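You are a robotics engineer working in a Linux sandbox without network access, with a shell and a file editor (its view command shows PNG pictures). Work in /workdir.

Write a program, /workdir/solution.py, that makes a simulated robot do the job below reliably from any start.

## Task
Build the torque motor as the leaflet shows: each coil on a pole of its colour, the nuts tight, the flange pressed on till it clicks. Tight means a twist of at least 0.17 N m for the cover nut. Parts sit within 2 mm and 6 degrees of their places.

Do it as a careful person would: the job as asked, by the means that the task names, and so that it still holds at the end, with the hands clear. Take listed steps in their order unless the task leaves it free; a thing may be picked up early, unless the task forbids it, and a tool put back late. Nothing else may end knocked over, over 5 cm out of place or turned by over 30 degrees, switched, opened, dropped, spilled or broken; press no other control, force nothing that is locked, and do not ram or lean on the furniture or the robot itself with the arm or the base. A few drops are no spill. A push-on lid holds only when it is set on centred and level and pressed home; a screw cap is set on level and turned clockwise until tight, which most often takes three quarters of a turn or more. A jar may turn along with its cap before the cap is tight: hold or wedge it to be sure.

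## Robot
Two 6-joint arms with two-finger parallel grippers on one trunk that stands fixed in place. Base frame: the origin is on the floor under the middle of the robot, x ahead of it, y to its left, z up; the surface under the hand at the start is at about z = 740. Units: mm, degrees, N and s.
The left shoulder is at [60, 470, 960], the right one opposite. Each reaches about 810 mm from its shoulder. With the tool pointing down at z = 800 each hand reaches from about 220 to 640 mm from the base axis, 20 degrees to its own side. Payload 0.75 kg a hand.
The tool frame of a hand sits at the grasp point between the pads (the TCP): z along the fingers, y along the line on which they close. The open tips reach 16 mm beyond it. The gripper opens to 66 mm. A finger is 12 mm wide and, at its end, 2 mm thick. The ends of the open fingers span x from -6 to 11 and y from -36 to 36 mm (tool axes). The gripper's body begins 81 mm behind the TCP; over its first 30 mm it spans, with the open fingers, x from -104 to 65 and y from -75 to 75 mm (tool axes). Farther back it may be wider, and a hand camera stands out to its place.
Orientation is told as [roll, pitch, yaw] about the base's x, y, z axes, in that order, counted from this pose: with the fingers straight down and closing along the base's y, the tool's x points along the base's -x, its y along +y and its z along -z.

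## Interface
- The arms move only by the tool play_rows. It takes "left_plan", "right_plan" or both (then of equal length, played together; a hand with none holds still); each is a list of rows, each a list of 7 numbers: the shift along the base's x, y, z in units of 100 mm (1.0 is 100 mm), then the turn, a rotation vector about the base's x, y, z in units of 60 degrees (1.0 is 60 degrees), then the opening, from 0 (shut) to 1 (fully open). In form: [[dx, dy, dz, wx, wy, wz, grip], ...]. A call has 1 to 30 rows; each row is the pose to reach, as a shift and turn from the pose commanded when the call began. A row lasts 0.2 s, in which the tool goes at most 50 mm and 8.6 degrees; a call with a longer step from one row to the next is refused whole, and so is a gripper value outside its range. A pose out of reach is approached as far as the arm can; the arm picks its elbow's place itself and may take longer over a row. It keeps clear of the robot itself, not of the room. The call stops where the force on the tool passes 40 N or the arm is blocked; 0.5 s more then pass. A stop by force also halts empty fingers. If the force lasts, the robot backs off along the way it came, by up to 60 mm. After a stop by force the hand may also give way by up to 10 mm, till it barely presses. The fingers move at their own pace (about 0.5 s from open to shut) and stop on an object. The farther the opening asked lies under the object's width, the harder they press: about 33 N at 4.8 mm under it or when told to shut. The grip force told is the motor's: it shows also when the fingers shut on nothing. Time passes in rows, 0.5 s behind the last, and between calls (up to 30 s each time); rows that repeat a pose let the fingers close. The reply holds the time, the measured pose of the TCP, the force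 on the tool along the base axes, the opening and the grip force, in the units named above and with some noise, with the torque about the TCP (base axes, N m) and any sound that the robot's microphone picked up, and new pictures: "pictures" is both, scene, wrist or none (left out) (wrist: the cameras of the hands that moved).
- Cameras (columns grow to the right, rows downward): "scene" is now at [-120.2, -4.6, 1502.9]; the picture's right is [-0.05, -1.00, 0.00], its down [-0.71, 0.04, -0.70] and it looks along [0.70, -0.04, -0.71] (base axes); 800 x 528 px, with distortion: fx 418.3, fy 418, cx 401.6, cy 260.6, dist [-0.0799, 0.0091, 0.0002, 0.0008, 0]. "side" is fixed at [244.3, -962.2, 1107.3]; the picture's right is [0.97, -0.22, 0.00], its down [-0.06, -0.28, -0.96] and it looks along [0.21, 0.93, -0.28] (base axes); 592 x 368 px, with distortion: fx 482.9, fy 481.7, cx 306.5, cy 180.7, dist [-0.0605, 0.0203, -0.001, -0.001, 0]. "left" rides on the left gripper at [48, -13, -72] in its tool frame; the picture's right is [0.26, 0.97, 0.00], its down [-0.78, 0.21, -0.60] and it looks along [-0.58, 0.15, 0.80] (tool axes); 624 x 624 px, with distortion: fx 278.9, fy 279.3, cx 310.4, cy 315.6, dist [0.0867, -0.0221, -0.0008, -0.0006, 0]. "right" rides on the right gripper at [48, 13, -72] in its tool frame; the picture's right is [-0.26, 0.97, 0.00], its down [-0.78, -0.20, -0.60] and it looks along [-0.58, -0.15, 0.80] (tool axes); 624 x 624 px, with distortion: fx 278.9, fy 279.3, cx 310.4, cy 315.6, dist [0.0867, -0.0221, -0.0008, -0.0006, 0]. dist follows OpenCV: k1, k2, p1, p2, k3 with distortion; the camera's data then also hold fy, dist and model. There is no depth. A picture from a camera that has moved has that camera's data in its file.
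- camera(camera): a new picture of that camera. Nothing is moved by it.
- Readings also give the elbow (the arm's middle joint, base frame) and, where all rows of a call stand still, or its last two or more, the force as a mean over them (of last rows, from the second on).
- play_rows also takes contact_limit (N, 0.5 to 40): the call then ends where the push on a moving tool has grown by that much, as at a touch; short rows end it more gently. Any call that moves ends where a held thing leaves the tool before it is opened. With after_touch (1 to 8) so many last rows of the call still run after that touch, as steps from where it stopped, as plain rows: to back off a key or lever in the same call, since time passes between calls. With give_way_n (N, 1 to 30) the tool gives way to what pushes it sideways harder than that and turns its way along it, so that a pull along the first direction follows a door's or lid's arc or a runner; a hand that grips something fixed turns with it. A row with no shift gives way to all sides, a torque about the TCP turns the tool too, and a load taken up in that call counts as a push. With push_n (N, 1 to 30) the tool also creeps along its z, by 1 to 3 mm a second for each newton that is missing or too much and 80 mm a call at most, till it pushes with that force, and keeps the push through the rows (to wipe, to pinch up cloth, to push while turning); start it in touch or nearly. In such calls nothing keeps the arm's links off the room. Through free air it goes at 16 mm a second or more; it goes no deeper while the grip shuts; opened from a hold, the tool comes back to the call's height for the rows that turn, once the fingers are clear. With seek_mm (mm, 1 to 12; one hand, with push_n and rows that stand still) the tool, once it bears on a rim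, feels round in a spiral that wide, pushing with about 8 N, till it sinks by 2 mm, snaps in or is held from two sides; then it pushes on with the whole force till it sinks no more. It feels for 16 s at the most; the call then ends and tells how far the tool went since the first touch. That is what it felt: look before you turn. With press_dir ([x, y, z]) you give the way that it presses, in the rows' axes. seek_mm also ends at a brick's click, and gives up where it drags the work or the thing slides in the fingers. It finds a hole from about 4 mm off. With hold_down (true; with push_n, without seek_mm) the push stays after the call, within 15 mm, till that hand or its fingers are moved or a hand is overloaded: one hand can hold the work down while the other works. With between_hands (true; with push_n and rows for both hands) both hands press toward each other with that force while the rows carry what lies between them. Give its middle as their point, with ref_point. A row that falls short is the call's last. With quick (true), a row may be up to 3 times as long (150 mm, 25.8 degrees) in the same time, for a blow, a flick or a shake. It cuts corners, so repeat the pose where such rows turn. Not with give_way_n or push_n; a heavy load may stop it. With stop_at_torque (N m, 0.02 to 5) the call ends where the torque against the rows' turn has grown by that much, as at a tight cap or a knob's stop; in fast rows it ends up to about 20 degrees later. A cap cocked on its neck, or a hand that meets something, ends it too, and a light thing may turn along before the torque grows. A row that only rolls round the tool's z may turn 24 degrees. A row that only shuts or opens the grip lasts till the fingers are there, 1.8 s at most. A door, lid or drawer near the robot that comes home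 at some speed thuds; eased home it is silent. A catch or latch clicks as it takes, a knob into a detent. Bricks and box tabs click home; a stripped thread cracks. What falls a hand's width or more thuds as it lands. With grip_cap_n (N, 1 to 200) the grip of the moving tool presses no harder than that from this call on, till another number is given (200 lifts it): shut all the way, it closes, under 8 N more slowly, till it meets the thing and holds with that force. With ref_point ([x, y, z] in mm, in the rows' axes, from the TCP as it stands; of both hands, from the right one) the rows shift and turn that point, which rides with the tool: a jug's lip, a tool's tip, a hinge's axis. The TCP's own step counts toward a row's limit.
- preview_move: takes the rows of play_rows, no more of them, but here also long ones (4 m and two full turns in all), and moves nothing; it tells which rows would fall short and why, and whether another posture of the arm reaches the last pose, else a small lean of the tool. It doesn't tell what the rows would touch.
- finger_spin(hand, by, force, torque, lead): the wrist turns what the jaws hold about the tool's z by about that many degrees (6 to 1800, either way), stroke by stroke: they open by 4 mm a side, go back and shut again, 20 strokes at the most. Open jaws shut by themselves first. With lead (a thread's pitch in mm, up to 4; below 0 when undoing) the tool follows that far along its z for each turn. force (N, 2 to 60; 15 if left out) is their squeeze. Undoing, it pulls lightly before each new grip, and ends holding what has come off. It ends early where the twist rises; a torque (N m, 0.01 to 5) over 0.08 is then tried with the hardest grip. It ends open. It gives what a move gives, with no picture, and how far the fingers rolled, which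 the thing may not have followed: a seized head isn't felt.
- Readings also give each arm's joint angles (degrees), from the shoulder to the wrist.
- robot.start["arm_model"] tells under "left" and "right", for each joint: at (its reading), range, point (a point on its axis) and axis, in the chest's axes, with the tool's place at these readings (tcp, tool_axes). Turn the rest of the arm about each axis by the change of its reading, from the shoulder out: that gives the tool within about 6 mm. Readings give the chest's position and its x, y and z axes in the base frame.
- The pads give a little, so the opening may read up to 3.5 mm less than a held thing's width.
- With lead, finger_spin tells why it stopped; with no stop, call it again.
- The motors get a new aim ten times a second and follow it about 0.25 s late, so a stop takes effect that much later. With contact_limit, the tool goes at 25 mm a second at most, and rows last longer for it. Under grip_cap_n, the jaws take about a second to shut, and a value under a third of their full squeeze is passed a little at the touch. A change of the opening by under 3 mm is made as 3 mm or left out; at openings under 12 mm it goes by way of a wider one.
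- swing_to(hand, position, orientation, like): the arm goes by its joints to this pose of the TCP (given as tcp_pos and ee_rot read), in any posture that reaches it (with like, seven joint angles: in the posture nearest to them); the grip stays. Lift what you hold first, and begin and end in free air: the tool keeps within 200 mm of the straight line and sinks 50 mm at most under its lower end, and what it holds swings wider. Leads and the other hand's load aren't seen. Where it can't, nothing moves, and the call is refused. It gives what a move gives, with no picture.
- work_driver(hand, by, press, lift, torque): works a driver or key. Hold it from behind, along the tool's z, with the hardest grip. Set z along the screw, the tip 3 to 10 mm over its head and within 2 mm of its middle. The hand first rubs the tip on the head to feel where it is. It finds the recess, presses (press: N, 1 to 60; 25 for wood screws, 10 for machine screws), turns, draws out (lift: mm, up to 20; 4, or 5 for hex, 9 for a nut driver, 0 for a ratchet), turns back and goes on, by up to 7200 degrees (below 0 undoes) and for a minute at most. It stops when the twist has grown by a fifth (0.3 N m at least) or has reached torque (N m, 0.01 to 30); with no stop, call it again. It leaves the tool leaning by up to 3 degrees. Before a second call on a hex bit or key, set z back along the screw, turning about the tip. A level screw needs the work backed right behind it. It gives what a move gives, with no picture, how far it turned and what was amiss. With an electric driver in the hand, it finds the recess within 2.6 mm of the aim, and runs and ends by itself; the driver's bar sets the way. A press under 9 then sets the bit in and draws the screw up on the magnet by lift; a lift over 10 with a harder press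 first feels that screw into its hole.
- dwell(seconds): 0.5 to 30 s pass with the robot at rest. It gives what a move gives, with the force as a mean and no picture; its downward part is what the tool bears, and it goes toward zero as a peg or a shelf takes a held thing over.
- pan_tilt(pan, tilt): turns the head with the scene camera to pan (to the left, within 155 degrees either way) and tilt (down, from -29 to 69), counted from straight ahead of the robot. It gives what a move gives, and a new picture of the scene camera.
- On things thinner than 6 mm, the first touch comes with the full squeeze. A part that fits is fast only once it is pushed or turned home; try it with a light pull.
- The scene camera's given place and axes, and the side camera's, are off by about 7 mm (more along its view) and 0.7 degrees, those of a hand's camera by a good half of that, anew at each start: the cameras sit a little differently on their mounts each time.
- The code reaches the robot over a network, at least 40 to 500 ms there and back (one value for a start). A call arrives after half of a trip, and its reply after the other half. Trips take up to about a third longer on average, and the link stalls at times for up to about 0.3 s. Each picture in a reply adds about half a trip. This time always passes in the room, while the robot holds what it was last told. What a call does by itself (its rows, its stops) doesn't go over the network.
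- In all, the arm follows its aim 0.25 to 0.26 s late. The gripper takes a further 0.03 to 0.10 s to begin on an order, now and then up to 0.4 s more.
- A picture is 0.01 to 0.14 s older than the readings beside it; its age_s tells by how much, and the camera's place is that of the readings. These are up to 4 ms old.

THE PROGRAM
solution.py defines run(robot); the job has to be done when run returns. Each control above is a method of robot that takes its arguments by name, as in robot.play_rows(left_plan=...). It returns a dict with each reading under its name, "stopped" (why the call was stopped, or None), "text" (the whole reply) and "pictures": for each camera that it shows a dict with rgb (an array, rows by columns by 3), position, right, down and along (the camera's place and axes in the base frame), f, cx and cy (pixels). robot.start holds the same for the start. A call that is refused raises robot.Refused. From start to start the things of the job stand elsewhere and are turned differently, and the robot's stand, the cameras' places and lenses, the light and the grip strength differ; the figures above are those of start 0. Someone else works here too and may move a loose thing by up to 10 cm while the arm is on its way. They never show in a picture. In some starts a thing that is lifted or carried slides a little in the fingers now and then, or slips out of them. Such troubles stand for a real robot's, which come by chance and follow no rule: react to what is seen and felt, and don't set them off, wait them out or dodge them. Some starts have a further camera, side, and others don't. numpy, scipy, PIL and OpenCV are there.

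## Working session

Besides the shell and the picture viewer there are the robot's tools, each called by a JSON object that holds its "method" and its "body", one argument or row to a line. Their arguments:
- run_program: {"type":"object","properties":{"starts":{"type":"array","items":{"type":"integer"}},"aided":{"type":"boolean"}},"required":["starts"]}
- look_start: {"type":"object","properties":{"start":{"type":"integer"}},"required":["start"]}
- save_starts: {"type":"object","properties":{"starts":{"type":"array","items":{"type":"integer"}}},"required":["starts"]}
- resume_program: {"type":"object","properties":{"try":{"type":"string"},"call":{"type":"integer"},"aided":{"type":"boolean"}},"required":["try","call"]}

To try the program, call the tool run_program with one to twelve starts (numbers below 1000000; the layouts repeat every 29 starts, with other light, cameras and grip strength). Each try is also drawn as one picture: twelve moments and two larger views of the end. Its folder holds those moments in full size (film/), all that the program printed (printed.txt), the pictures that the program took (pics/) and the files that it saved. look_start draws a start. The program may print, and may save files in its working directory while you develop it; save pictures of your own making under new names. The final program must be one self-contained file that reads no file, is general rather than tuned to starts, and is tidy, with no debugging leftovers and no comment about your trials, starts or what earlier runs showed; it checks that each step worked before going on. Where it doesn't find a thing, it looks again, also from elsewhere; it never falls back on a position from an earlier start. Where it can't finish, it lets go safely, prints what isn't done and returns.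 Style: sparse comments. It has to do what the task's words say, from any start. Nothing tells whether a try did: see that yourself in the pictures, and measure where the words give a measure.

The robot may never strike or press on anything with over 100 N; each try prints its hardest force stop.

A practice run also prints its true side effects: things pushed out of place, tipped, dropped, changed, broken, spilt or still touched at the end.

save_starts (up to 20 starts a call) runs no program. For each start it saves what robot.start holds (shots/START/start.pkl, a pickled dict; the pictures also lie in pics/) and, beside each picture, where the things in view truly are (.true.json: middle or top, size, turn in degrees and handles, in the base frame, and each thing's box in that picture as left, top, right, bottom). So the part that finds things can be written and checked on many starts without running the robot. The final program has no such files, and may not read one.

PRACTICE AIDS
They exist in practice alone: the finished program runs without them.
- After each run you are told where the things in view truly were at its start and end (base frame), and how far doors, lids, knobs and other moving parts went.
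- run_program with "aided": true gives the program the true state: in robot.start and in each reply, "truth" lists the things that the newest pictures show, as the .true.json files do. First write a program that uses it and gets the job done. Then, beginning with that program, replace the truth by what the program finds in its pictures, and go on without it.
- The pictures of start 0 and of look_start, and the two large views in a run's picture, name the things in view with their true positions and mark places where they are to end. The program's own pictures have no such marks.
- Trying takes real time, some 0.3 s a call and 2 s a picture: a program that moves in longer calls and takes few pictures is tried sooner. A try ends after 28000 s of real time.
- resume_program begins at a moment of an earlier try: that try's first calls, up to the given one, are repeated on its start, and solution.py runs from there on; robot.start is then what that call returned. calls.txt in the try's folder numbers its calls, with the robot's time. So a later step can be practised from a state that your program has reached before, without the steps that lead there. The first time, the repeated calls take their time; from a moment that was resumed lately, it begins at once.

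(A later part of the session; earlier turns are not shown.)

```bash
cd /workdir && awk '/===== motor cover/{f=1} /===== cover nut/{f=0} f' runs/024_start54/out.txt | grep -E "plan|yaw|enter|TROUBLE" | grep -v find| cut -c1-150 | sed 's/  */ /g' | head -32; awk '/===== output flange/{f=1} f' runs/024_start41/out.txt | grep -E "plan|held|sight|enter|hover|TROUBLE" | cut -c1-150 | sed 's/  */ /g' | head -18
```

```text
[361 481s] plan motor cover right lean 50 take 40 give 29 cost 27.5 [ 670.33 -249.65] seat [0. 0. 0.] cpu 0.1
[363 488s] cover yaw None
[365 494s] cover yaw 57.7
[366 498s] locate motor cover t [ 669.37 -248.14 740.37] tilt [-0.08 -0.09] yaw 0.0 sup 0.78/223 
[366 498s] plan motor cover right lean 50 take 0 give 51 cost 27.3 [ 669.37 -248.14] seat [0. 0. 0.] cpu 0.1
[369 507s] cover yaw 57.7
[369 507s] locate motor cover t [ 669.52 -248.95 740.34] tilt [-0.24 0.04] yaw -0.0 sup 0.78/223 
[382 523s] held motor cover t [573.96 -0.63 839.34] tilt [0.04 0.4 ] yaw 110.3 sup 0.54/142 
[382 523s] sight motor stator t [573.13 0.16 739.76] tilt [-0.13 -0.03] yaw -11.0 sup 0.57/223 
[384 524s] held motor cover t [574.4 1.28 829.47] tilt [0.27 0.24] yaw 109.6 sup 0.54/142 
[384 524s] sight motor stator t [573.29 -0.13 739.89] tilt [-0.11 -0.05] yaw -10.9 sup 0.58/193 
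[394 532s] enter 80 [-0.01 0.18 76.39] True
[428 562s] enter 73 [ 1.49 2.83 72.96] False
[430 565s] held motor cover t [572.62 -2.49 827.43] tilt [-0.32 0.89] yaw 109.8 sup 0.57/141 
[430 565s] sight motor stator t [572.92 0.41 739.67] tilt [-0.22 0.04] yaw -11.5 sup 0.64/198 
[438 571s] enter 80 [-0.51 -0.12 75.51] True
[468 598s] enter 73 [ 1.13 2.15 73.17] False
[470 600s] held motor cover t [572.44 0.45 826.79] tilt [-0.1 0.51] yaw 108.9 sup 0.58/142 
[470 600s] sight motor stator t [572.92 0.54 739.52] tilt [-0.24 0.01] yaw -11.5 sup 0.59/193 
[477 606s] enter 80 [-0.39 -0.95 77.5 ] True
[511 636s] enter 73 [ 1.47 2.57 73.29] False
[512 637s] TROUBLE Trouble the motor cover did not go on
[515 644s] held motor cover t [ 667.87 -247.98 757.11] tilt [0.16 1.59] yaw 59.2 sup 0.52/143 
[534 679s] plan motor cover right lean 50 take 0 give 50 cost 27.2 [ 668.83 -249.2 ] seat [0. 0. 0.] cpu 0.1
[536 686s] cover yaw None
[538 692s] cover yaw 55.2
[539 696s] locate motor cover t [ 668.48 -248.86 740.46] tilt [-0.12 0.06] yaw -0.0 sup 0.76/223 
[539 696s] plan motor cover right lean 50 take 0 give 54 cost 27.4 [ 668.48 -248.86] seat [0. 0. 0.] cpu 0.1
[546 708s] held motor cover t [574.96 -1.41 838.96] tilt [ 0.03 -0.87] yaw 108.6 sup 0.56/141 
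[546 708s] sight motor stator t [572.95 0.9 739.92] tilt [-0.06 -0.12] yaw -11.5 sup 0.55/210 
[548 709s] held motor cover t [572.84 2.3 829.25] tilt [ 0.12 -0.41] yaw 108.6 sup 0.50/141 
[548 709s] sight motor stator t [572.7 0.95 740.37] tilt [-0.07 -0.05] yaw -11.4 sup 0.62/168 
[708 1404s] plan output flange left lean 22 take -40 give -50 cost 15.2 [446.32 277.07] seat [0. 0. 0.] cpu 0.2
[710 1410s] plan output flange left lean 22 take -40 give -50 cost 15.2 [446.07 276.09] seat [0. 0. 0.] cpu 0.2
[718 1423s] held output flange t [501.36 20.68 841.56] tilt [ 0.48 -0.27] yaw -10.1 sup 0.85/133 
[718 1423s] sight motor stator t [501.93 19.66 739.63] tilt [0.13 0.02] yaw -42.8 sup 0.61/223 
[720 1426s] held output flange t [503.42 18.62 835.78] tilt [-0.15 -0.37] yaw -10.0 sup 0.87/133 
[720 1426s] sight motor stator t [502.11 19.72 739.93] tilt [ 0.01 -0.08] yaw -42.7 sup 0.65/218 
[731 1437s] hover 86.5 [ 0.39 0.75 89.87] 
[737 1443s] hover 86.5 [-1.41 -0.34 90.2 ] 
[752 1460s] hover 86.5 [-1.38 0.13 89.31] 
[763 1472s] enter 86.5 [ 2.67 -0.33 84.8 ] False
[765 1475s] held output flange t [503.38 19.51 834.09] tilt [ 1.18 -2.32] yaw -9.2 sup 0.41/139 
[765 1475s] sight motor stator t [502. 19.74 739.76] tilt [ 0.11 -0.05] yaw -42.7 sup 0.62/216 
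[772 1482s] hover 86.5 [ 0.05 -0.05 88.13] 
[777 1487s] hover 86.5 [-1.52 0.35 88.86] 
[791 1502s] hover 86.5 [-1.17 0.28 90.39] 
[794 1506s] enter 86.5 [-0.61 0.28 82.5 ] True
[798 1511s] sight motor stator t [501.95 19.09 739.63] tilt [-0. -0.06] yaw -42.9 sup 0.61/295 
[799 1512s] sight motor stator t [501.8 19.56 739.62] tilt [ 0.09 -0.01] yaw -42.9 sup 0.62/296 
```

```bash
cd /workdir; wc -l dev/src/*.py; cat dev/build.sh; cat dev/src/10_arm.py
```

```text
  328 dev/src/10_arm.py
  198 dev/src/20_vision.py
  123 dev/src/25_parts.py
  155 dev/src/30_hand.py
  149 dev/src/40_motor.py
  142 dev/src/50_plan.py
  517 dev/src/60_work.py
 1612 total
#!/bin/sh
# build.sh final | dev [experiment.py]
cd /workdir
if [ "$1" = final ]; then cat dev/src/*.py > solution.py; else cat dev/src/*.py dev/debug.py $2 > solution.py; fi
python -c "import ast;ast.parse(open('/workdir/solution.py').read())"
"""Builds the torque motor: coils, bearing, rotor, cover, nuts and flange, in the leaflet's order."""
import itertools
from contextlib import suppress
from dataclasses import dataclass

import cv2
import numpy as np
from scipy.spatial.transform import Rotation

rad, deg, norm = np.radians, np.degrees, np.linalg.norm
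EYE = np.eye(3)
UP = EYE[2]
FLAT = np.array([1.0, 1.0, 0.0])
DOWN = np.diag([-1.0, 1.0, -1.0])
TABLE = 740.0


class Trouble(Exception):
    """A step did not work out."""


class Stopped(Trouble):
    """A move ended before its last row."""


class Overload(Stopped):
    """A move ended at the force limit, which the joints' friction alone can trip far out."""


def turn(v):
    return cv2.Rodrigues(np.array(v, float))[0]


def rotvec(R):
    v = np.array([R[2, 1] - R[1, 2], R[0, 2] - R[2, 0], R[1, 0] - R[0, 1]]) / 2
    cosine = (np.trace(R) - 1) / 2
    if cosine < -0.9:
        return Rotation.from_matrix(R).as_rotvec()
    return v * np.arctan2(norm(v), cosine) / (norm(v) + 1e-15)


def wrap(a, period=2 * np.pi):
    return (a + period / 2) % period - period / 2


def bearing_of(v):
    return np.arctan2(v[1], v[0])


def polar(r, a, z=0.0):
    return np.array([r * np.cos(a), r * np.sin(a), z])


def attitude(heading, lean=0.0):
    """Tool axes with the hand camera facing `heading` and the fingers leaning that way."""
    return turn(UP * heading) @ turn([0, -lean, 0]) @ DOWN


def heading_of(R):
    return bearing_of(np.cross(R[:, 1], UP))


def righting(axis):
    """The smallest turn that makes `axis` vertical."""
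    v = np.cross(axis, UP)
    return turn(v / (norm(v) + 1e-12) * np.arctan2(norm(v), axis[2]))


def slant(axis):
    return deg(np.arccos(np.clip(axis[2], -1, 1)))


def between(a, b, share):
    return a[0] + (b[0] - a[0]) * share, turn(rotvec(b[1] @ a[1].T) * share) @ a[1]


# ---------------------------------------------------------------- arms

JOINTS = [0, 1, 3, 4, 5, 6]
FRICTION = rad([0.12, 0.6, 0.35, 0.09, 0.14, 0.15])
FRICTION_PER_MM = rad([0, 0.001, 0, 0, 0, 0])
SAG_PER_MM = rad([0, 0.0027, 0.0012, 0, 0.0013, 0])
YIELD_PER_NMM = rad(1e-3 / np.array([2.0, 2.3, 5.0, 0.6, 2.0, 0.3]))
SCATTER = rad([0.08, 0.16, 0.25, 0.12, 0.2, 0.16])
SUBSETS = [list(s) for n in range(1, 7) for s in itertools.combinations(range(6), n)]
SHOULDER = np.eye(6)[1]
FULL_OPEN = 66.0
FOREHAND = 200.0
UPPER_ARM, FOREARM = 306.0, 300.0
MOST_STRETCH = 597.0
MOST_STRAIN = 11.7


class Link:
    """The robot with its newest readings."""

    def __init__(self, robot):
        self.robot, self.reading, self.arms = robot, dict(robot.start), []
        self.clicks = 0

    def call(self, name, **arguments):
        try:
            reply = getattr(self.robot, name)(**arguments)
        except self.robot.Refused as refusal:
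            raise Trouble(f'{name} was refused: {refusal}')
        self.reading.update(reply)
        self.clicks += any(sound in str(reply.get('heard')) for sound in ('click', 'snap'))
        for arm in self.arms:
            arm.update()
        return reply


class Arm:
    """One arm, steered joint by joint so that friction, sag and encoder offsets are made up for."""

    def __init__(self, link, side):
        self.link, self.side = link, side
        model = link.reading['arm_model'][side]
        chest = np.array(link.reading['chest position'])
        self.zero = rad(np.array(model['at'])[JOINTS])
        self.limits = rad(np.array(model['range'])[JOINTS])
        self.points = np.array(model['point'])[JOINTS] + chest
        self.axes = np.array(model['axis'])[JOINTS]
        self.axes /= norm(self.axes, axis=1)[:, None]
        self.home = (np.array(model['tcp']) + chest, Rotation.from_matrix(np.array(model['tool_axes']).T).as_matrix())
        self.shoulder = self.points[1]
        self.offsets = np.zeros(6)
        self.sag = np.zeros(6)
        self.load = 0.0
        self.grip = 1.0
        self.aim = None
        self.update()

    def forward(self, q):
        R, t, axes, points = EYE, np.zeros(3), np.empty((6, 3)), np.empty((6, 3))
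        for i, (a, p, angle) in enumerate(zip(self.axes, self.points, q - self.zero)):
            axes[i], points[i] = R @ a, R @ p + t
            R = R @ turn(a * angle)
            t = points[i] - R @ p
        P = R @ self.home[0] + t
        return P, R @ self.home[1], np.vstack([np.cross(axes, P - points).T, axes.T])

    def true(self, q):
        return self.forward(q + self.offsets)

    def inverse(self, P, R, q=None):
        """Joint readings at which the tool is truly at (P, R), or None."""
        if q is None:
            waist = self.outward(P - FOREHAND * R[:, 2])
            q = np.array([waist, 0.4, 1.4, 0, 1.2, wrap(waist - heading_of(R))])
        weights = np.array([1, 1, 1, 1e4, 1e4, 1e4])
        for n in range(30):
            p, r, J = self.true(q)
            e = np.r_[P - p, rotvec(R @ r.T)]
            if norm(e[:3]) < 0.02 and norm(e[3:]) < (1e-4 if n < 15 else 0.03):
                inside = (q > self.limits[:, 0] + rad([3, 3, 14, 3, 3, 3])) & (q < self.limits[:, 1] - rad([3, 0, 3, 3, 3, 3]))
                return q if inside.all() else None
            d = np.linalg.solve(J.T @ (J * weights[:, None]) + 30 * np.eye(6), J.T @ (e * weights))
            q = q + d / max(1.0, np.abs(d).max() / 0.4)
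        return None

    def update(self):
        r, side = self.link.reading, self.side
        told = rad(np.array(r[side + '_joint angles'])[JOINTS])
        P, R, J = self.forward(told)
        seen = Rotation.from_euler('xyz', r[side + '_ee_rot'], degrees=True).as_matrix() @ DOWN
        e = np.r_[(r[side + '_tcp_pos'] - P) / 100, rotvec(seen @ R.T), np.zeros(6)]
        self.q = told + np.linalg.lstsq(np.vstack([J[:3] / 100, J[3:], np.eye(6)]), e, rcond=None)[0]
        self.P, self.R, self.J = self.true(self.q)
        self.opening = r[side + '_opening']
        self.torque = np.array(r[side + '_ft_torque'])

    def outward(self, P):
        return bearing_of(P[:2] - self.shoulder[:2])

    def stretch(self, P, R):
        return norm(P - FOREHAND * R[:, 2] - self.shoulder)

    def elevation(self, P, R):
        """The upper arm's angle above the level."""
        wrist = P - FOREHAND * R[:, 2] - self.shoulder
        cosine = (UPPER_ARM ** 2 + wrist @ wrist - FOREARM ** 2) / (2 * UPPER_ARM * norm(wrist))
        return np.arcsin(wrist[2] / norm(wrist)) + np.arccos(min(cosine, 1))

    def shoulder_room(self, P, R):
        """Degrees by which the shoulder could still sink."""
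        return deg(self.limits[1, 1] - self.zero[1] + self.offsets[1] + self.elevation(P, R) - self.elevation(*self.home))

    def strain(self, P, R, load):
        """Gravity's torque on the shoulder in N m; near MOST_STRAIN the shoulder can hardly lift."""
        wrist, tool = (norm((point - self.shoulder)[:2]) for point in (P - FOREHAND * R[:, 2], P))
        return (8.27 * UPPER_ARM * np.cos(self.elevation(P, R)) + 8.65 * wrist + (5.2 + load) * tool) / 1000

    def raised(self, P, R, floor):
        """The point P lifted to the height `floor` and drawn in as far as the arm's length needs."""
        wrist = np.r_[P[:2], max(P[2], floor)] - FOREHAND * R[:, 2] - self.shoulder
        wrist[:2] *= min(1.0, np.sqrt(MOST_STRETCH ** 2 - wrist[2] ** 2) / norm(wrist[:2]))
        return wrist + FOREHAND * R[:, 2] + self.shoulder

    def order(self, q, way=0.0, push=0.0):
        """The pose to ask for, so that joints turning the given ways come to q and press down with `push`."""
        lever = -self.forward(q)[2][2]
        lead = way * (FRICTION + FRICTION_PER_MM * lever)
        return self.forward(q + lead - self.sag + lever * (YIELD_PER_NMM * (push - self.load) - SAG_PER_MM))[:2]

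    def resync(self):
        """Gives an absolute aim, as the aim is not known at the start or after a stop."""
        P, R = self.order(self.q)
        angles = Rotation.from_matrix(R @ DOWN).as_euler('xyz', degrees=True)
        self.link.call('swing_to', hand=self.side, position=P.tolist(), orientation=angles.tolist(),
                       like=np.insert(deg(self.q), 2, 0.0).tolist())
        self.aim = P, R

    def play(self, aims, opening=None, pictures='none', **options):
        """Sets the opening, then plays the poses as rows."""
        if self.aim is None:
            self.resync()
        steps, last = [self.aim] if opening is not None or not aims else [], self.aim
        if opening is not None:
            self.grip = float(np.clip(opening / FULL_OPEN, 0, 1))
        for aim in aims:
            n = int(max(norm(aim[0] - last[0]) / 44, deg(norm(rotvec(aim[1] @ last[1].T))) / 8.2)) + 1
            steps += [between(last, aim, (k + 1) / n) for k in range(n)]
            last = aim
        for i in range(0, len(steps), 30):
            (P0, R0), part = self.aim, steps[i:i + 30]
            rows = [[*np.round(np.r_[(P - P0) / 100, deg(rotvec(R @ R0.T)) / 60], 7).tolist(), self.grip] for P, R in part]
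            stopped = self.link.call('play_rows', **{self.side + '_plan': rows}, pictures=pictures, **options)['stopped']
            self.aim = None if stopped else part[-1]
            if stopped:
                raise (Overload if 'force' in stopped or 'blocked' in stopped else Stopped)(stopped)

    def follow(self, path, learn=True, slower=1, **options):
        """Runs through joint targets, each joint aimed ahead by its friction."""
        start, last, aims = self.q, self.q, []
        for q in path:
            way = np.where(np.abs(q - last) > rad(0.02), np.sign(q - last), 0)
            climb = rad(max(0.35, 3 * (MOST_STRAIN - self.strain(*self.true(last)[:2], self.load))))
            rows = slower * max(1, int(np.ceil((last[1] - q[1]) / climb)))
            aims += [self.order(step, way) for step in np.linspace(last, q, rows + 1)[1:]]
            last = q
        self.play(aims, **options)
        if learn and np.abs(self.q - last).max() < rad(1.5):
            miss = np.clip(self.q - last, -rad(0.6), rad(0.6))
            self.sag += miss * np.where((way == 0) | (np.abs(self.q - start) < rad(0.04)), 0.08, 0.15)

    def persist(self, plan, **options):
        """Follows a planned path, and after an overload once more and slowly."""
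        try:
            self.follow(self.eased(plan()), **options)
        except Overload:
            self.follow(self.eased(plan()), slower=3, **options)

    def line(self, waypoints, speed):
        """Joint targets along straight lines through true poses, `speed` mm a row."""
        path, q, last = [], self.q, (self.P, self.R)
        for pose in waypoints:
            n = int(max(norm(pose[0] - last[0]) / speed, deg(norm(rotvec(pose[1] @ last[1].T))) / 7.6)) + 1
            for k in range(n):
                q = self.inverse(*between(last, pose, (k + 1) / n), q)
                if q is None:
                    raise Trouble(f'the {self.side} arm cannot reach {np.round(pose[0])}')
                path.append(q)
            last = pose
        return path

    def eased(self, path):
        before = path[-2] if len(path) > 1 else self.q
        long = norm(self.true(path[-1])[0] - self.true(before)[0]) > 12
        return path[:-1] + [0.75 * path[-1] + 0.25 * before] * int(long) + path[-1:]

    def go(self, P, R, speed=25.0, **options):
        self.persist(lambda: self.line([(P, R)], speed), **options)

    def lift(self, height, speed=10.0):
        P, R = self.raised(self.P, self.R, self.P[2] + height), self.R
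        for _ in range(4):
            if self.P[2] < P[2] - 0.35 * height:
                self.go(P, R, speed)

    def route(self, P, R, floor):
        """Up to the height `floor`, over to (P, R) joint by joint, and down."""
        path = self.line([(self.raised(self.P, self.R, floor), self.R)], 25) if self.P[2] < floor - 8 else []
        first, end = path[-1] if path else self.q, self.inverse(P, R)
        above = self.inverse(self.raised(P, R, floor), R, end)
        if end is None or above is None:
            raise Trouble(f'the {self.side} arm cannot reach {np.round(P)}')
        n = int(max(np.abs(above - first).max() / rad(7), norm(self.true(above)[0] - self.true(first)[0]) / 36)) + 1
        for q in np.linspace(first, above, n + 1)[1:]:
            p, r, _ = self.true(q)
            higher = self.inverse(self.raised(p, r, floor), r, q) if p[2] < floor - 8 else q
            path.append(q if higher is None else higher)
        if P[2] < floor:
            path += list(np.linspace(above, end, int((floor - P[2]) / 18) + 2)[1:])
        return path

    def travel(self, P, R, floor, **options):
        self.persist(lambda: self.route(P, R, floor), **options)

    def jacobian(self, tip):
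        return np.vstack([self.J[:3] + np.cross(self.J[3:].T, self.R @ tip).T, self.J[3:]])

    def nudge(self, tip, depth, shift=np.zeros(3), spin=0.0):
        """Moves the tool point `tip` by `depth` with the shoulder alone, and by `shift` and `spin` without the elbow."""
        J, joints = self.jacobian(tip), np.eye(6)[[0, 1, 3, 4, 5]]
        weights = np.diag([1, 1, 1, 25, 25, 60])
        d = np.linalg.lstsq(weights @ J @ joints.T, weights @ np.r_[shift, 0, 0, spin], rcond=None)[0] @ joints
        q = self.q + d - SHOULDER * depth / J[2, 1]
        with suppress(Overload):
            self.follow([(self.q + q) / 2] * int(norm(shift) > 3) + [q], learn=False)

    def settle(self, P, R, tip, side=0.5, height=1.5, tilt=0.8, spin=3.0, tries=12, along=UP):
        """Nudges as few joints as needed until the tool point `tip` is where it is in the pose (P, R)."""
        weights = np.diag(1 / np.array([side, side, height, rad(tilt), rad(tilt), rad(spin)]))
        weights[:2, 2] = -along[:2] / along[2] / side
        for attempt in range(tries + 1):
            e = weights @ np.r_[P + R @ tip - self.P - self.R @ tip, rotvec(R @ self.R.T)]
            off = max(norm(e[:2]), abs(e[2]), norm(e[3:5]), abs(e[5]))
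            if off < max(1, 2 * attempt / tries) or attempt == tries:
                return off
            J, options = weights @ self.jacobian(tip), []
            for s in SUBSETS:
                d = np.linalg.solve(J[:, s].T @ J[:, s] + 200 * np.eye(len(s)), J[:, s].T @ e)
                risk = np.minimum((J[:, s] ** 2).sum(0) * SCATTER[s] ** 2, 2.0).sum()
                options.append((norm(e - J[:, s] @ d) ** 2 + 0.15 * risk, s, d))
            _, s, d = min(options, key=lambda o: o[0])
            with suppress(Overload):
                self.follow([self.q + d @ np.eye(6)[s]])
```

```bash
cd /workdir; cat dev/src/20_vision.py dev/src/25_parts.py
```

```text
# ---------------------------------------------------------------- pictures and shapes

def sample(image, uv):
    flat = np.ascontiguousarray(uv, np.float32).reshape(-1, 2)
    padded = np.resize(flat, (len(flat) // 1000 + 1, 1000, 2))
    values = cv2.remap(image, padded, None, cv2.INTER_LINEAR, borderMode=cv2.BORDER_CONSTANT)
    return values.reshape(-1, *image.shape[2:])[:len(flat)].reshape(*uv.shape[:-1], *image.shape[2:])


def grid(*axes):
    return np.stack(np.meshgrid(*axes, indexing='ij'), -1).reshape(-1, len(axes))


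def circle(r, z, n=24):
    a = (np.arange(n) + 0.5) * 2 * np.pi / n
    return np.c_[r * np.cos(a), r * np.sin(a), np.full(n, z)]


def span(reach, step):
    return np.arange(-int(reach / step), int(reach / step) + 1) * float(step)


def grain_of(lab):
    """Per pixel, the direction of its edge as a doubled angle, with a length of up to 1."""
    gx, gy = (cv2.Sobel(lab, -1, dx, 1 - dx, scale=1 / 8) for dx in (1, 0))
    xx, yy, xy = (cv2.GaussianBlur((a * b).sum(2), (0, 0), 0.8) for a, b in ((gx, gx), (gy, gy), (gx, gy)))
    return np.dstack([xx - yy, 2 * xy]) / (xx + yy + 6)[..., None]


class Picture:
    """A camera picture with its lens, its pose (R, t) and the pixels that nothing of the robot hides."""

    def __init__(self, data):
        self.focal = np.array([data['f'], data.get('fy', data['f'])])
        self.centre = np.array([data['cx'], data['cy']])
        self.lens = np.array(data.get('dist', np.zeros(5)), float)
        self.R = Rotation.from_matrix(np.array([data['right'], data['down'], data['along']]).T).as_matrix()
        self.t = np.array(data['position'], float)
        self.lab = cv2.GaussianBlur(cv2.cvtColor(np.asarray(data['rgb'], np.float32) / 255, cv2.COLOR_RGB2Lab), (0, 0), 0.7)
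        self.free = np.pad(np.ones(np.array(self.lab.shape[:2]) - 8, np.float32), 4)
        self.grain = grain_of(self.lab)
        self.blurred = {0: self.grain}

    def distort(self, x):
        k1, k2, p1, p2, k3 = self.lens
        a, b = x[..., 0], x[..., 1]
        r2 = np.minimum(a * a + b * b, 3.0)
        gain = 1 + r2 * (k1 + r2 * (k2 + r2 * k3))
        bent = [a * gain + 2 * p1 * a * b + p2 * (r2 + 2 * a * a), b * gain + p1 * (r2 + 2 * b * b) + 2 * p2 * a * b]
        return np.stack(bent, -1) * self.focal + self.centre

    def project(self, P):
        X = (P - self.t) @ self.R
        return self.distort(X[..., :2] / np.maximum(X[..., 2:], 1.0))

    def blank(self, P):
        """Takes the outline of these points out of what may be looked at."""
        mask = np.zeros(self.free.shape, np.uint8)
        pixels = self.project(P[(P - self.t) @ self.R[:, 2] > 12]).round().astype(np.int32)
        cv2.fillConvexPoly(mask, cv2.convexHull(pixels), 1)
        self.free[cv2.dilate(mask, np.ones((9, 9))) > 0] = 0

    def colour(self, P):
        """The name of the colour that most of these points have."""
        uv = self.project(P)
        lab = sample(self.lab, uv)[sample(self.free, uv) > 0.99]
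        if len(lab) < 4:
            return None
        light, a, b = np.median(lab, 0)
        if np.hypot(a, b) < 16:
            return 'dark' if light < 55 else 'pale'
        return ['green', 'blue', 'red', 'orange', 'yellow', 'green'][np.digitize(deg(np.arctan2(b, a)), [-140, -30, 53, 80, 116])]

    def outline(self, P, T):
        """Pixels and unit normals of edge points P with tangents T."""
        uv = self.project(P)
        d = self.project(P + 0.1 * T) - uv
        return uv, d[..., ::-1] * [1, -1] / (norm(d, axis=-1, keepdims=True) + 1e-9)

    def agreement(self, uv, normals, blur=0):
        """Per point, how well the picture's edges run the expected way: 1 along, 0 no edge, -1 across."""
        if blur not in self.blurred:
            self.blurred[blur] = cv2.GaussianBlur(self.grain, (0, 0), blur)
        x, y = normals[..., 0], normals[..., 1]
        grain = sample(self.blurred[blur], uv)
        return (grain[..., 0] * (x * x - y * y) + grain[..., 1] * 2 * x * y) * sample(self.free, uv)

    def edges(self, uv, normals, reach):
        """Shift along each normal to the best colour edge, and that edge's strength."""
        steps = np.arange(-reach - 1, reach + 1.01, 0.5)
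        across = uv[:, None] + steps[:, None] * normals[:, None]
        along = normals[:, None, ::-1] * [1, -1]
        profile = sum(sample(self.lab, across + k * along) for k in (-1, 0, 1)) / 3
        slope, steps = norm(profile[:, 2:] - profile[:, :-2], axis=2), steps[1:-1]
        peak = (slope[:, 1:-1] >= slope[:, :-2]) & (slope[:, 1:-1] > slope[:, 2:])
        merit = peak * np.sqrt(slope[:, 1:-1]) * np.exp(-0.5 * (steps[1:-1] / reach) ** 2)
        k, i = merit.argmax(1) + 1, np.arange(len(uv))
        a, b, c = slope[i, k - 1], slope[i, k], slope[i, k + 1]
        return steps[k] + 0.5 * np.clip(0.5 * (a - c) / np.minimum(a - 2 * b + c, -1e-6), -1, 1), b * peak.any(1)


def hidden(P, eye, solids):
    """Which points lie behind upright cylinders (x, y, radius, bottom, top)."""
    x, y, r, z0, z1 = np.reshape(solids, (-1, 5)).T
    d = eye - P
    ox, oy, dz = P[:, :1] - x, P[:, 1:2] - y, np.where(np.abs(d[:, 2:]) < 1e-6, 1e-6, d[:, 2:])
    a, b = (d[:, :2] ** 2).sum(1, keepdims=True) + 1e-9, ox * d[:, :1] + oy * d[:, 1:2]
    root = np.sqrt(np.maximum(b * b - a * (ox * ox + oy * oy - (r - 0.15) ** 2), 0))
    za, zb = (z0 + 0.15 - P[:, 2:]) / dz, (z1 - 0.15 - P[:, 2:]) / dz
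    near = np.maximum(np.maximum((-b - root) / a, np.minimum(za, zb)), 0)
    return (np.minimum(np.minimum((-b + root) / a, np.maximum(za, zb)), 1) > near).any(1)


class Shape:
    """Upright cylinders (x, y, radius, bottom, top) and the circles (x, y, radius, height) that show on them."""

    def __init__(self, solids=(), circles=(), spacing=2.5, masks=()):
        self.solids, self.circles, self.spacing = list(solids), list(circles), spacing
        self.masks = self.solids + list(masks)

    def points(self, eye):
        """Edge points seen from `eye`, with their tangents."""
        P, T = [], []
        for x, y, r, z in self.circles:
            rim = circle(1, 0, int(np.clip(2 * np.pi * r / self.spacing, 8, 120)))
            P.append(r * rim + [x, y, z])
            T.append(np.cross(UP, rim))
        for x, y, r, z0, z1 in self.solids:
            d = eye[:2] - [x, y]
            heights = np.arange(z0 + 2, z1 - 1.5, self.spacing)
            for sign in (-1, 1) if norm(d) > 1.2 * r else ():
                P.append(polar(r, bearing_of(d) + sign * np.arccos(r / norm(d))) + [x, y, 0] + heights[:, None] * UP)
                T.append(np.tile(UP, (len(heights), 1)))
        P, T = np.vstack(P), np.vstack(T)
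        seen = ~hidden(P, eye, self.masks)
        return P[seen], T[seen]


def placed(picture, shape, R, t):
    P, T = shape.points((picture.t - t) @ R)
    return P @ R.T + t, T @ R.T


def search(picture, shape, R, t, shifts, blur=0):
    """How well the shape's edges show with it shifted by each of `shifts`."""
    P, T = placed(picture, shape, R, t)
    uv, normals = picture.outline(P, T)
    scores = [picture.agreement(picture.project(P + part[:, None]), normals, blur).mean(1)
              for part in np.array_split(shifts, len(shifts) * len(P) // 40000 + 1)]
    return np.concatenate(scores)


class Fit:
    """A shape's pose refined on the picture's edges; `doubt` is the prior spread (mm, degrees) along `axes`."""

    def __init__(self, picture, shape, R, t, doubt, axes=EYE, reaches=(4, 3, 2, 2), pivot=(0, 0, 0)):
        basis = np.kron(np.eye(2), axes) * np.r_[doubt[:3], rad(doubt[3:])]
        total = np.zeros(6)
        self.R, self.t, self.support, self.count, self.in_view = R, t, 0.0, 0, 0.0
        for reach in reaches:
            P, T = placed(picture, shape, self.R, self.t)
            uv, normals = picture.outline(P, T)
            free = sample(picture.free, uv) > 0.99
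            if free.sum() < 12:
                self.support = 0.0
                return
            P, uv, normals = P[free], uv[free], normals[free]
            shift, strength = picture.edges(uv, normals, reach)
            middle = self.t + self.R @ pivot
            moves = np.stack([((picture.project(P + 0.05 * e) - uv) * normals).sum(1) / 0.05 for e in EYE], 1)
            J = np.c_[moves, np.cross(P - middle, moves)]
            A, step = J @ basis, np.zeros(6)
            for _ in range(5):
                miss = shift - A @ step
                weight = np.clip(strength / 4 - 0.4, 0, 1) / (1 + (miss / (reach / 4)) ** 2) ** 2 / (reach / 4) ** 2
                step = np.linalg.solve(A.T @ (A * weight[:, None]) + np.eye(6), A.T @ (weight * shift) - total)
            total += step
            move = basis @ step
            self.R = turn(move[3:]) @ self.R
            self.t = middle + move[:3] - self.R @ pivot
            self.support = np.mean((np.abs(miss) < np.maximum(0.8, 0.15 * norm(moves, axis=1))) & (strength > 2.5))
            self.count, self.in_view = len(P), free.mean()
            self.information = J.T @ (J * weight[:, None])


def round_things(picture, height, radii, middle, reach, cell, most):
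    """Places on the table around `middle` where level circles of these radii show at this height, best first."""
    xs, ys = (x + span(reach, cell) for x in middle[:2])
    uv = picture.project(grid(xs, ys, [TABLE + height])).reshape(len(xs), len(ys), 2)
    grain = grain_of(sample(picture.lab, uv)) * cv2.erode(sample(picture.free, uv), np.ones((3, 3)))[..., None]
    x, y = np.meshgrid(*[span(max(radii) + 3 * cell, cell)] * 2)
    ring = sum(np.exp(-0.5 * ((np.hypot(x, y) - r) / (0.8 * cell)) ** 2) for r in radii)
    waves = [ring * wave(2 * np.arctan2(y, x)) / ring.sum() for wave in (np.cos, np.sin)]
    score = sum(cv2.filter2D(grain[..., k], -1, waves[k], borderType=cv2.BORDER_CONSTANT) for k in (0, 1))
    i, j = np.nonzero((score == cv2.dilate(score, np.ones((9, 9)))) & (score > 0.3))
    return [np.array([xs[i[k]], ys[j[k]], TABLE]) for k in np.argsort(-score[i, j])[:most]]


# ---------------------------------------------------------------- the parts

def rings(*sizes, at=(0, 0)):
    return [(at[0], at[1], *size) for size in sizes]


def on_table(xy):
    return np.array([xy[0], xy[1], TABLE])


POLES = [polar(46, k * np.pi / 3) for k in range(6)]
STUDS = [polar(70, np.pi / 2 + k * 2 * np.pi / 3) for k in range(3)]
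CENTRE = np.zeros(3)


@dataclass(eq=False)
class Kind:
    """A kind of part. Heights count from its foot; `gates` and `seat` from the table."""
    name: str
    shape: Shape
    face: tuple     # height and radii of the circles seen from above
    tints: list     # radius, height and possible colours of rings on it
    body: list      # radius, bottom and top of the cylinders that it fills
    width: float    # between the pads
    grip: float     # height at which it is gripped
    gates: tuple    # heights of its foot where it meets something that it slides onto
    seat: float     # height of its foot where the sliding ends
    top: tuple      # radius and height at which the fingertips can press it down
    weight: float = 0.3
    slide: float = 0.0  # the last of the way, which it slides by itself

    @property
    def radius(self):
        return max(r for r, _, _ in self.body)

    @property
    def height(self):
        return max(top for _, _, top in self.body)

    @property
    def opaque(self):
        """The body without the cover's clear plate."""
        return [cylinder for cylinder in self.body if cylinder[0] < 80]

    def solids(self, t, margin=0.0):
        return [(t[0], t[1], r + margin, t[2] + z0, t[2] + z1) for r, z0, z1 in self.body]


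COIL_SHAPE = Shape(rings((14.5, 2, 22)), rings((15, 23.5), (8.12, 23.05), (15, 0.4), *[(14.6, z) for z in (3.15, 7.75, 16.25, 21)]),
                   1.8, rings((14.85, 21.8, 22.7)))
COLOURS = {'red': ('red',), 'yellow': ('yellow', 'orange'), 'blue': ('blue',)}
COILS = [Kind(colour + ' coil', COIL_SHAPE, (23.5, (15, 8.15)), [(10.5, 23.5, shades), (13, 23.5, shades)], [(15, 0, 24)],
              width=30, grip=15, gates=(41,), seat=16, top=(10, 24), slide=12) for colour, shades in COLOURS.items()]
BEARING = Kind('ball bearing', Shape((), rings((15.9, 9.1), (13.25, 10), (9.1, 10), (6.45, 8.85)), 1.5),
               (9.5, (15.9, 13.25, 9.1, 6.45)), [(11.2, 10, ('red', 'orange')), (4, 5, ('green', 'dark', 'pale'))], [(16, 0, 10)],
               width=32, grip=8, gates=(65.5,), seat=44, top=(10, 10))
ROTOR = Kind('magnet rotor', Shape((), rings((58, 7.65), (55.4, 7.7), (31.3, 7.7), (20, 35.7), (11, 42.5)), 2.5,
                                   rings((21, 8, 35), (12, 35, 42))),
             (7.7, (58, 55.4, 31.3)), [(45, 7.7, ('dark', 'pale'))], [(58, 0, 8), (21, 8, 36), (12, 36, 43)],
             width=42, grip=22, gates=(65.5, 55.5), seat=44, top=(14, 36), weight=2.4)
COVER = Kind('motor cover', Shape(rings((27.9, 6, 19)), rings((82, 5.3), (27.9, 5.9), (27.9, 19.5), (21.8, 19.5))),
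             (19.5, (27.9, 21.8)), [(25, 19.5, ('dark', 'pale'))], [(82, 0, 6), (28, 6, 20)],
             width=56, grip=14, gates=(80, 73), seat=56, top=(23.5, 20), weight=1.0)
BRASS = ('yellow', 'orange', 'pale')
NUT = Kind('cover nut', Shape(rings((12.1, 8.2, 18.2), (7.45, 0, 8.2)), rings((12.1, 18.2), (3.15, 18.3), (12.1, 8.2), (7.45, 0.2)), 1.2),
           (18.2, (12.1, 3.15)), [(6, 18.2, BRASS), (9.5, 18.2, BRASS)], [(7.5, 0, 8), (12.5, 8, 19)],
           width=25, grip=13, gates=(73,), seat=67.5, top=(6, 18.3))
FLANGE = Kind('output flange', Shape(rings((27, 0, 14.1)), rings((27, 14.1), (27, 6.7), (27, 0.5)), 2),
              (14.1, (27,)), [(r, 14.1, ('red', 'orange', 'yellow')) for r in (8, 24)], [(27, 0, 15)],
              width=54, grip=9, gates=(86.5,), seat=82, top=(7, 14.2), weight=0.8)
COVER_HOLES = Shape((), [(*stud[:2], 3.45, 4.9) for stud in STUDS], 1.2, rings((28, 6, 20)))
NUT_TIGHT, NUT_PITCH = 61.3, 1.0


@dataclass(eq=False)
class Part:
    """A part that stands on the table; only the cover has a yaw."""
    kind: Kind
    t: np.ndarray
    yaw: float = 0.0


def refine(picture, shape, near, shifts):
    """The fit of an upright shape at the best of the shifts from a place."""
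    best = near + shifts[search(picture, shape, EYE, near, shifts).argmax()]
    return Fit(picture, shape, EYE, best, [2, 2, 3, 0.6, 0.6, 0.01])


def locate(picture, kind, near, reach):
    return refine(picture, kind.shape, on_table(near), grid(span(reach, 1), span(reach, 1), [-3, 0, 3] if reach > 5 else [0]))


def looks_like(picture, kind, fit, least):
    return fit.support > least and all(picture.colour(fit.t + circle(r, z) @ fit.R.T) in shades for r, z, shades in kind.tints)


def scan(picture, middle, reach):
    """The parts that a picture shows on the table around `middle`."""
    found, parts = [], []
    for kinds, most in ((COILS, 10), ([NUT], 8), ([BEARING], 3), ([FLANGE], 3), ([ROTOR], 2), ([COVER], 2)):
        for t in round_things(picture, *kinds[0].face, middle, reach, 1.5, most):
            fit = locate(picture, kinds[0], t, 3)
            if fit.in_view > 0.55:
                found += [(fit.support, Part(kind, on_table(fit.t))) for kind in kinds if looks_like(picture, kind, fit, 0.6)]
    for _, part in sorted(found, key=lambda f: -f[0]):
        if not any(overlap(part, other) for other in parts):
            parts.append(part)
    return parts


def overlap(a, b):
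    return norm(a.t - b.t) < 0.8 * (a.kind.radius + b.kind.radius)


def cover_yaw(picture, fit):
    """The cover's yaw as its holes show it, or None if they don't show clearly."""
    yaws, level = rad(np.arange(0, 120, 0.25)), righting(fit.R[:, 2]).T
    scores = np.array([search(picture, COVER_HOLES, level @ turn(UP * yaw), fit.t, CENTRE[None])[0] for yaw in yaws])
    best = yaws[scores.argmax()]
    rival = scores[np.abs(wrap(yaws - best, rad(120))) > rad(6)].max()
    return best if scores.max() > max(0.13, 1.8 * rival) else None
```

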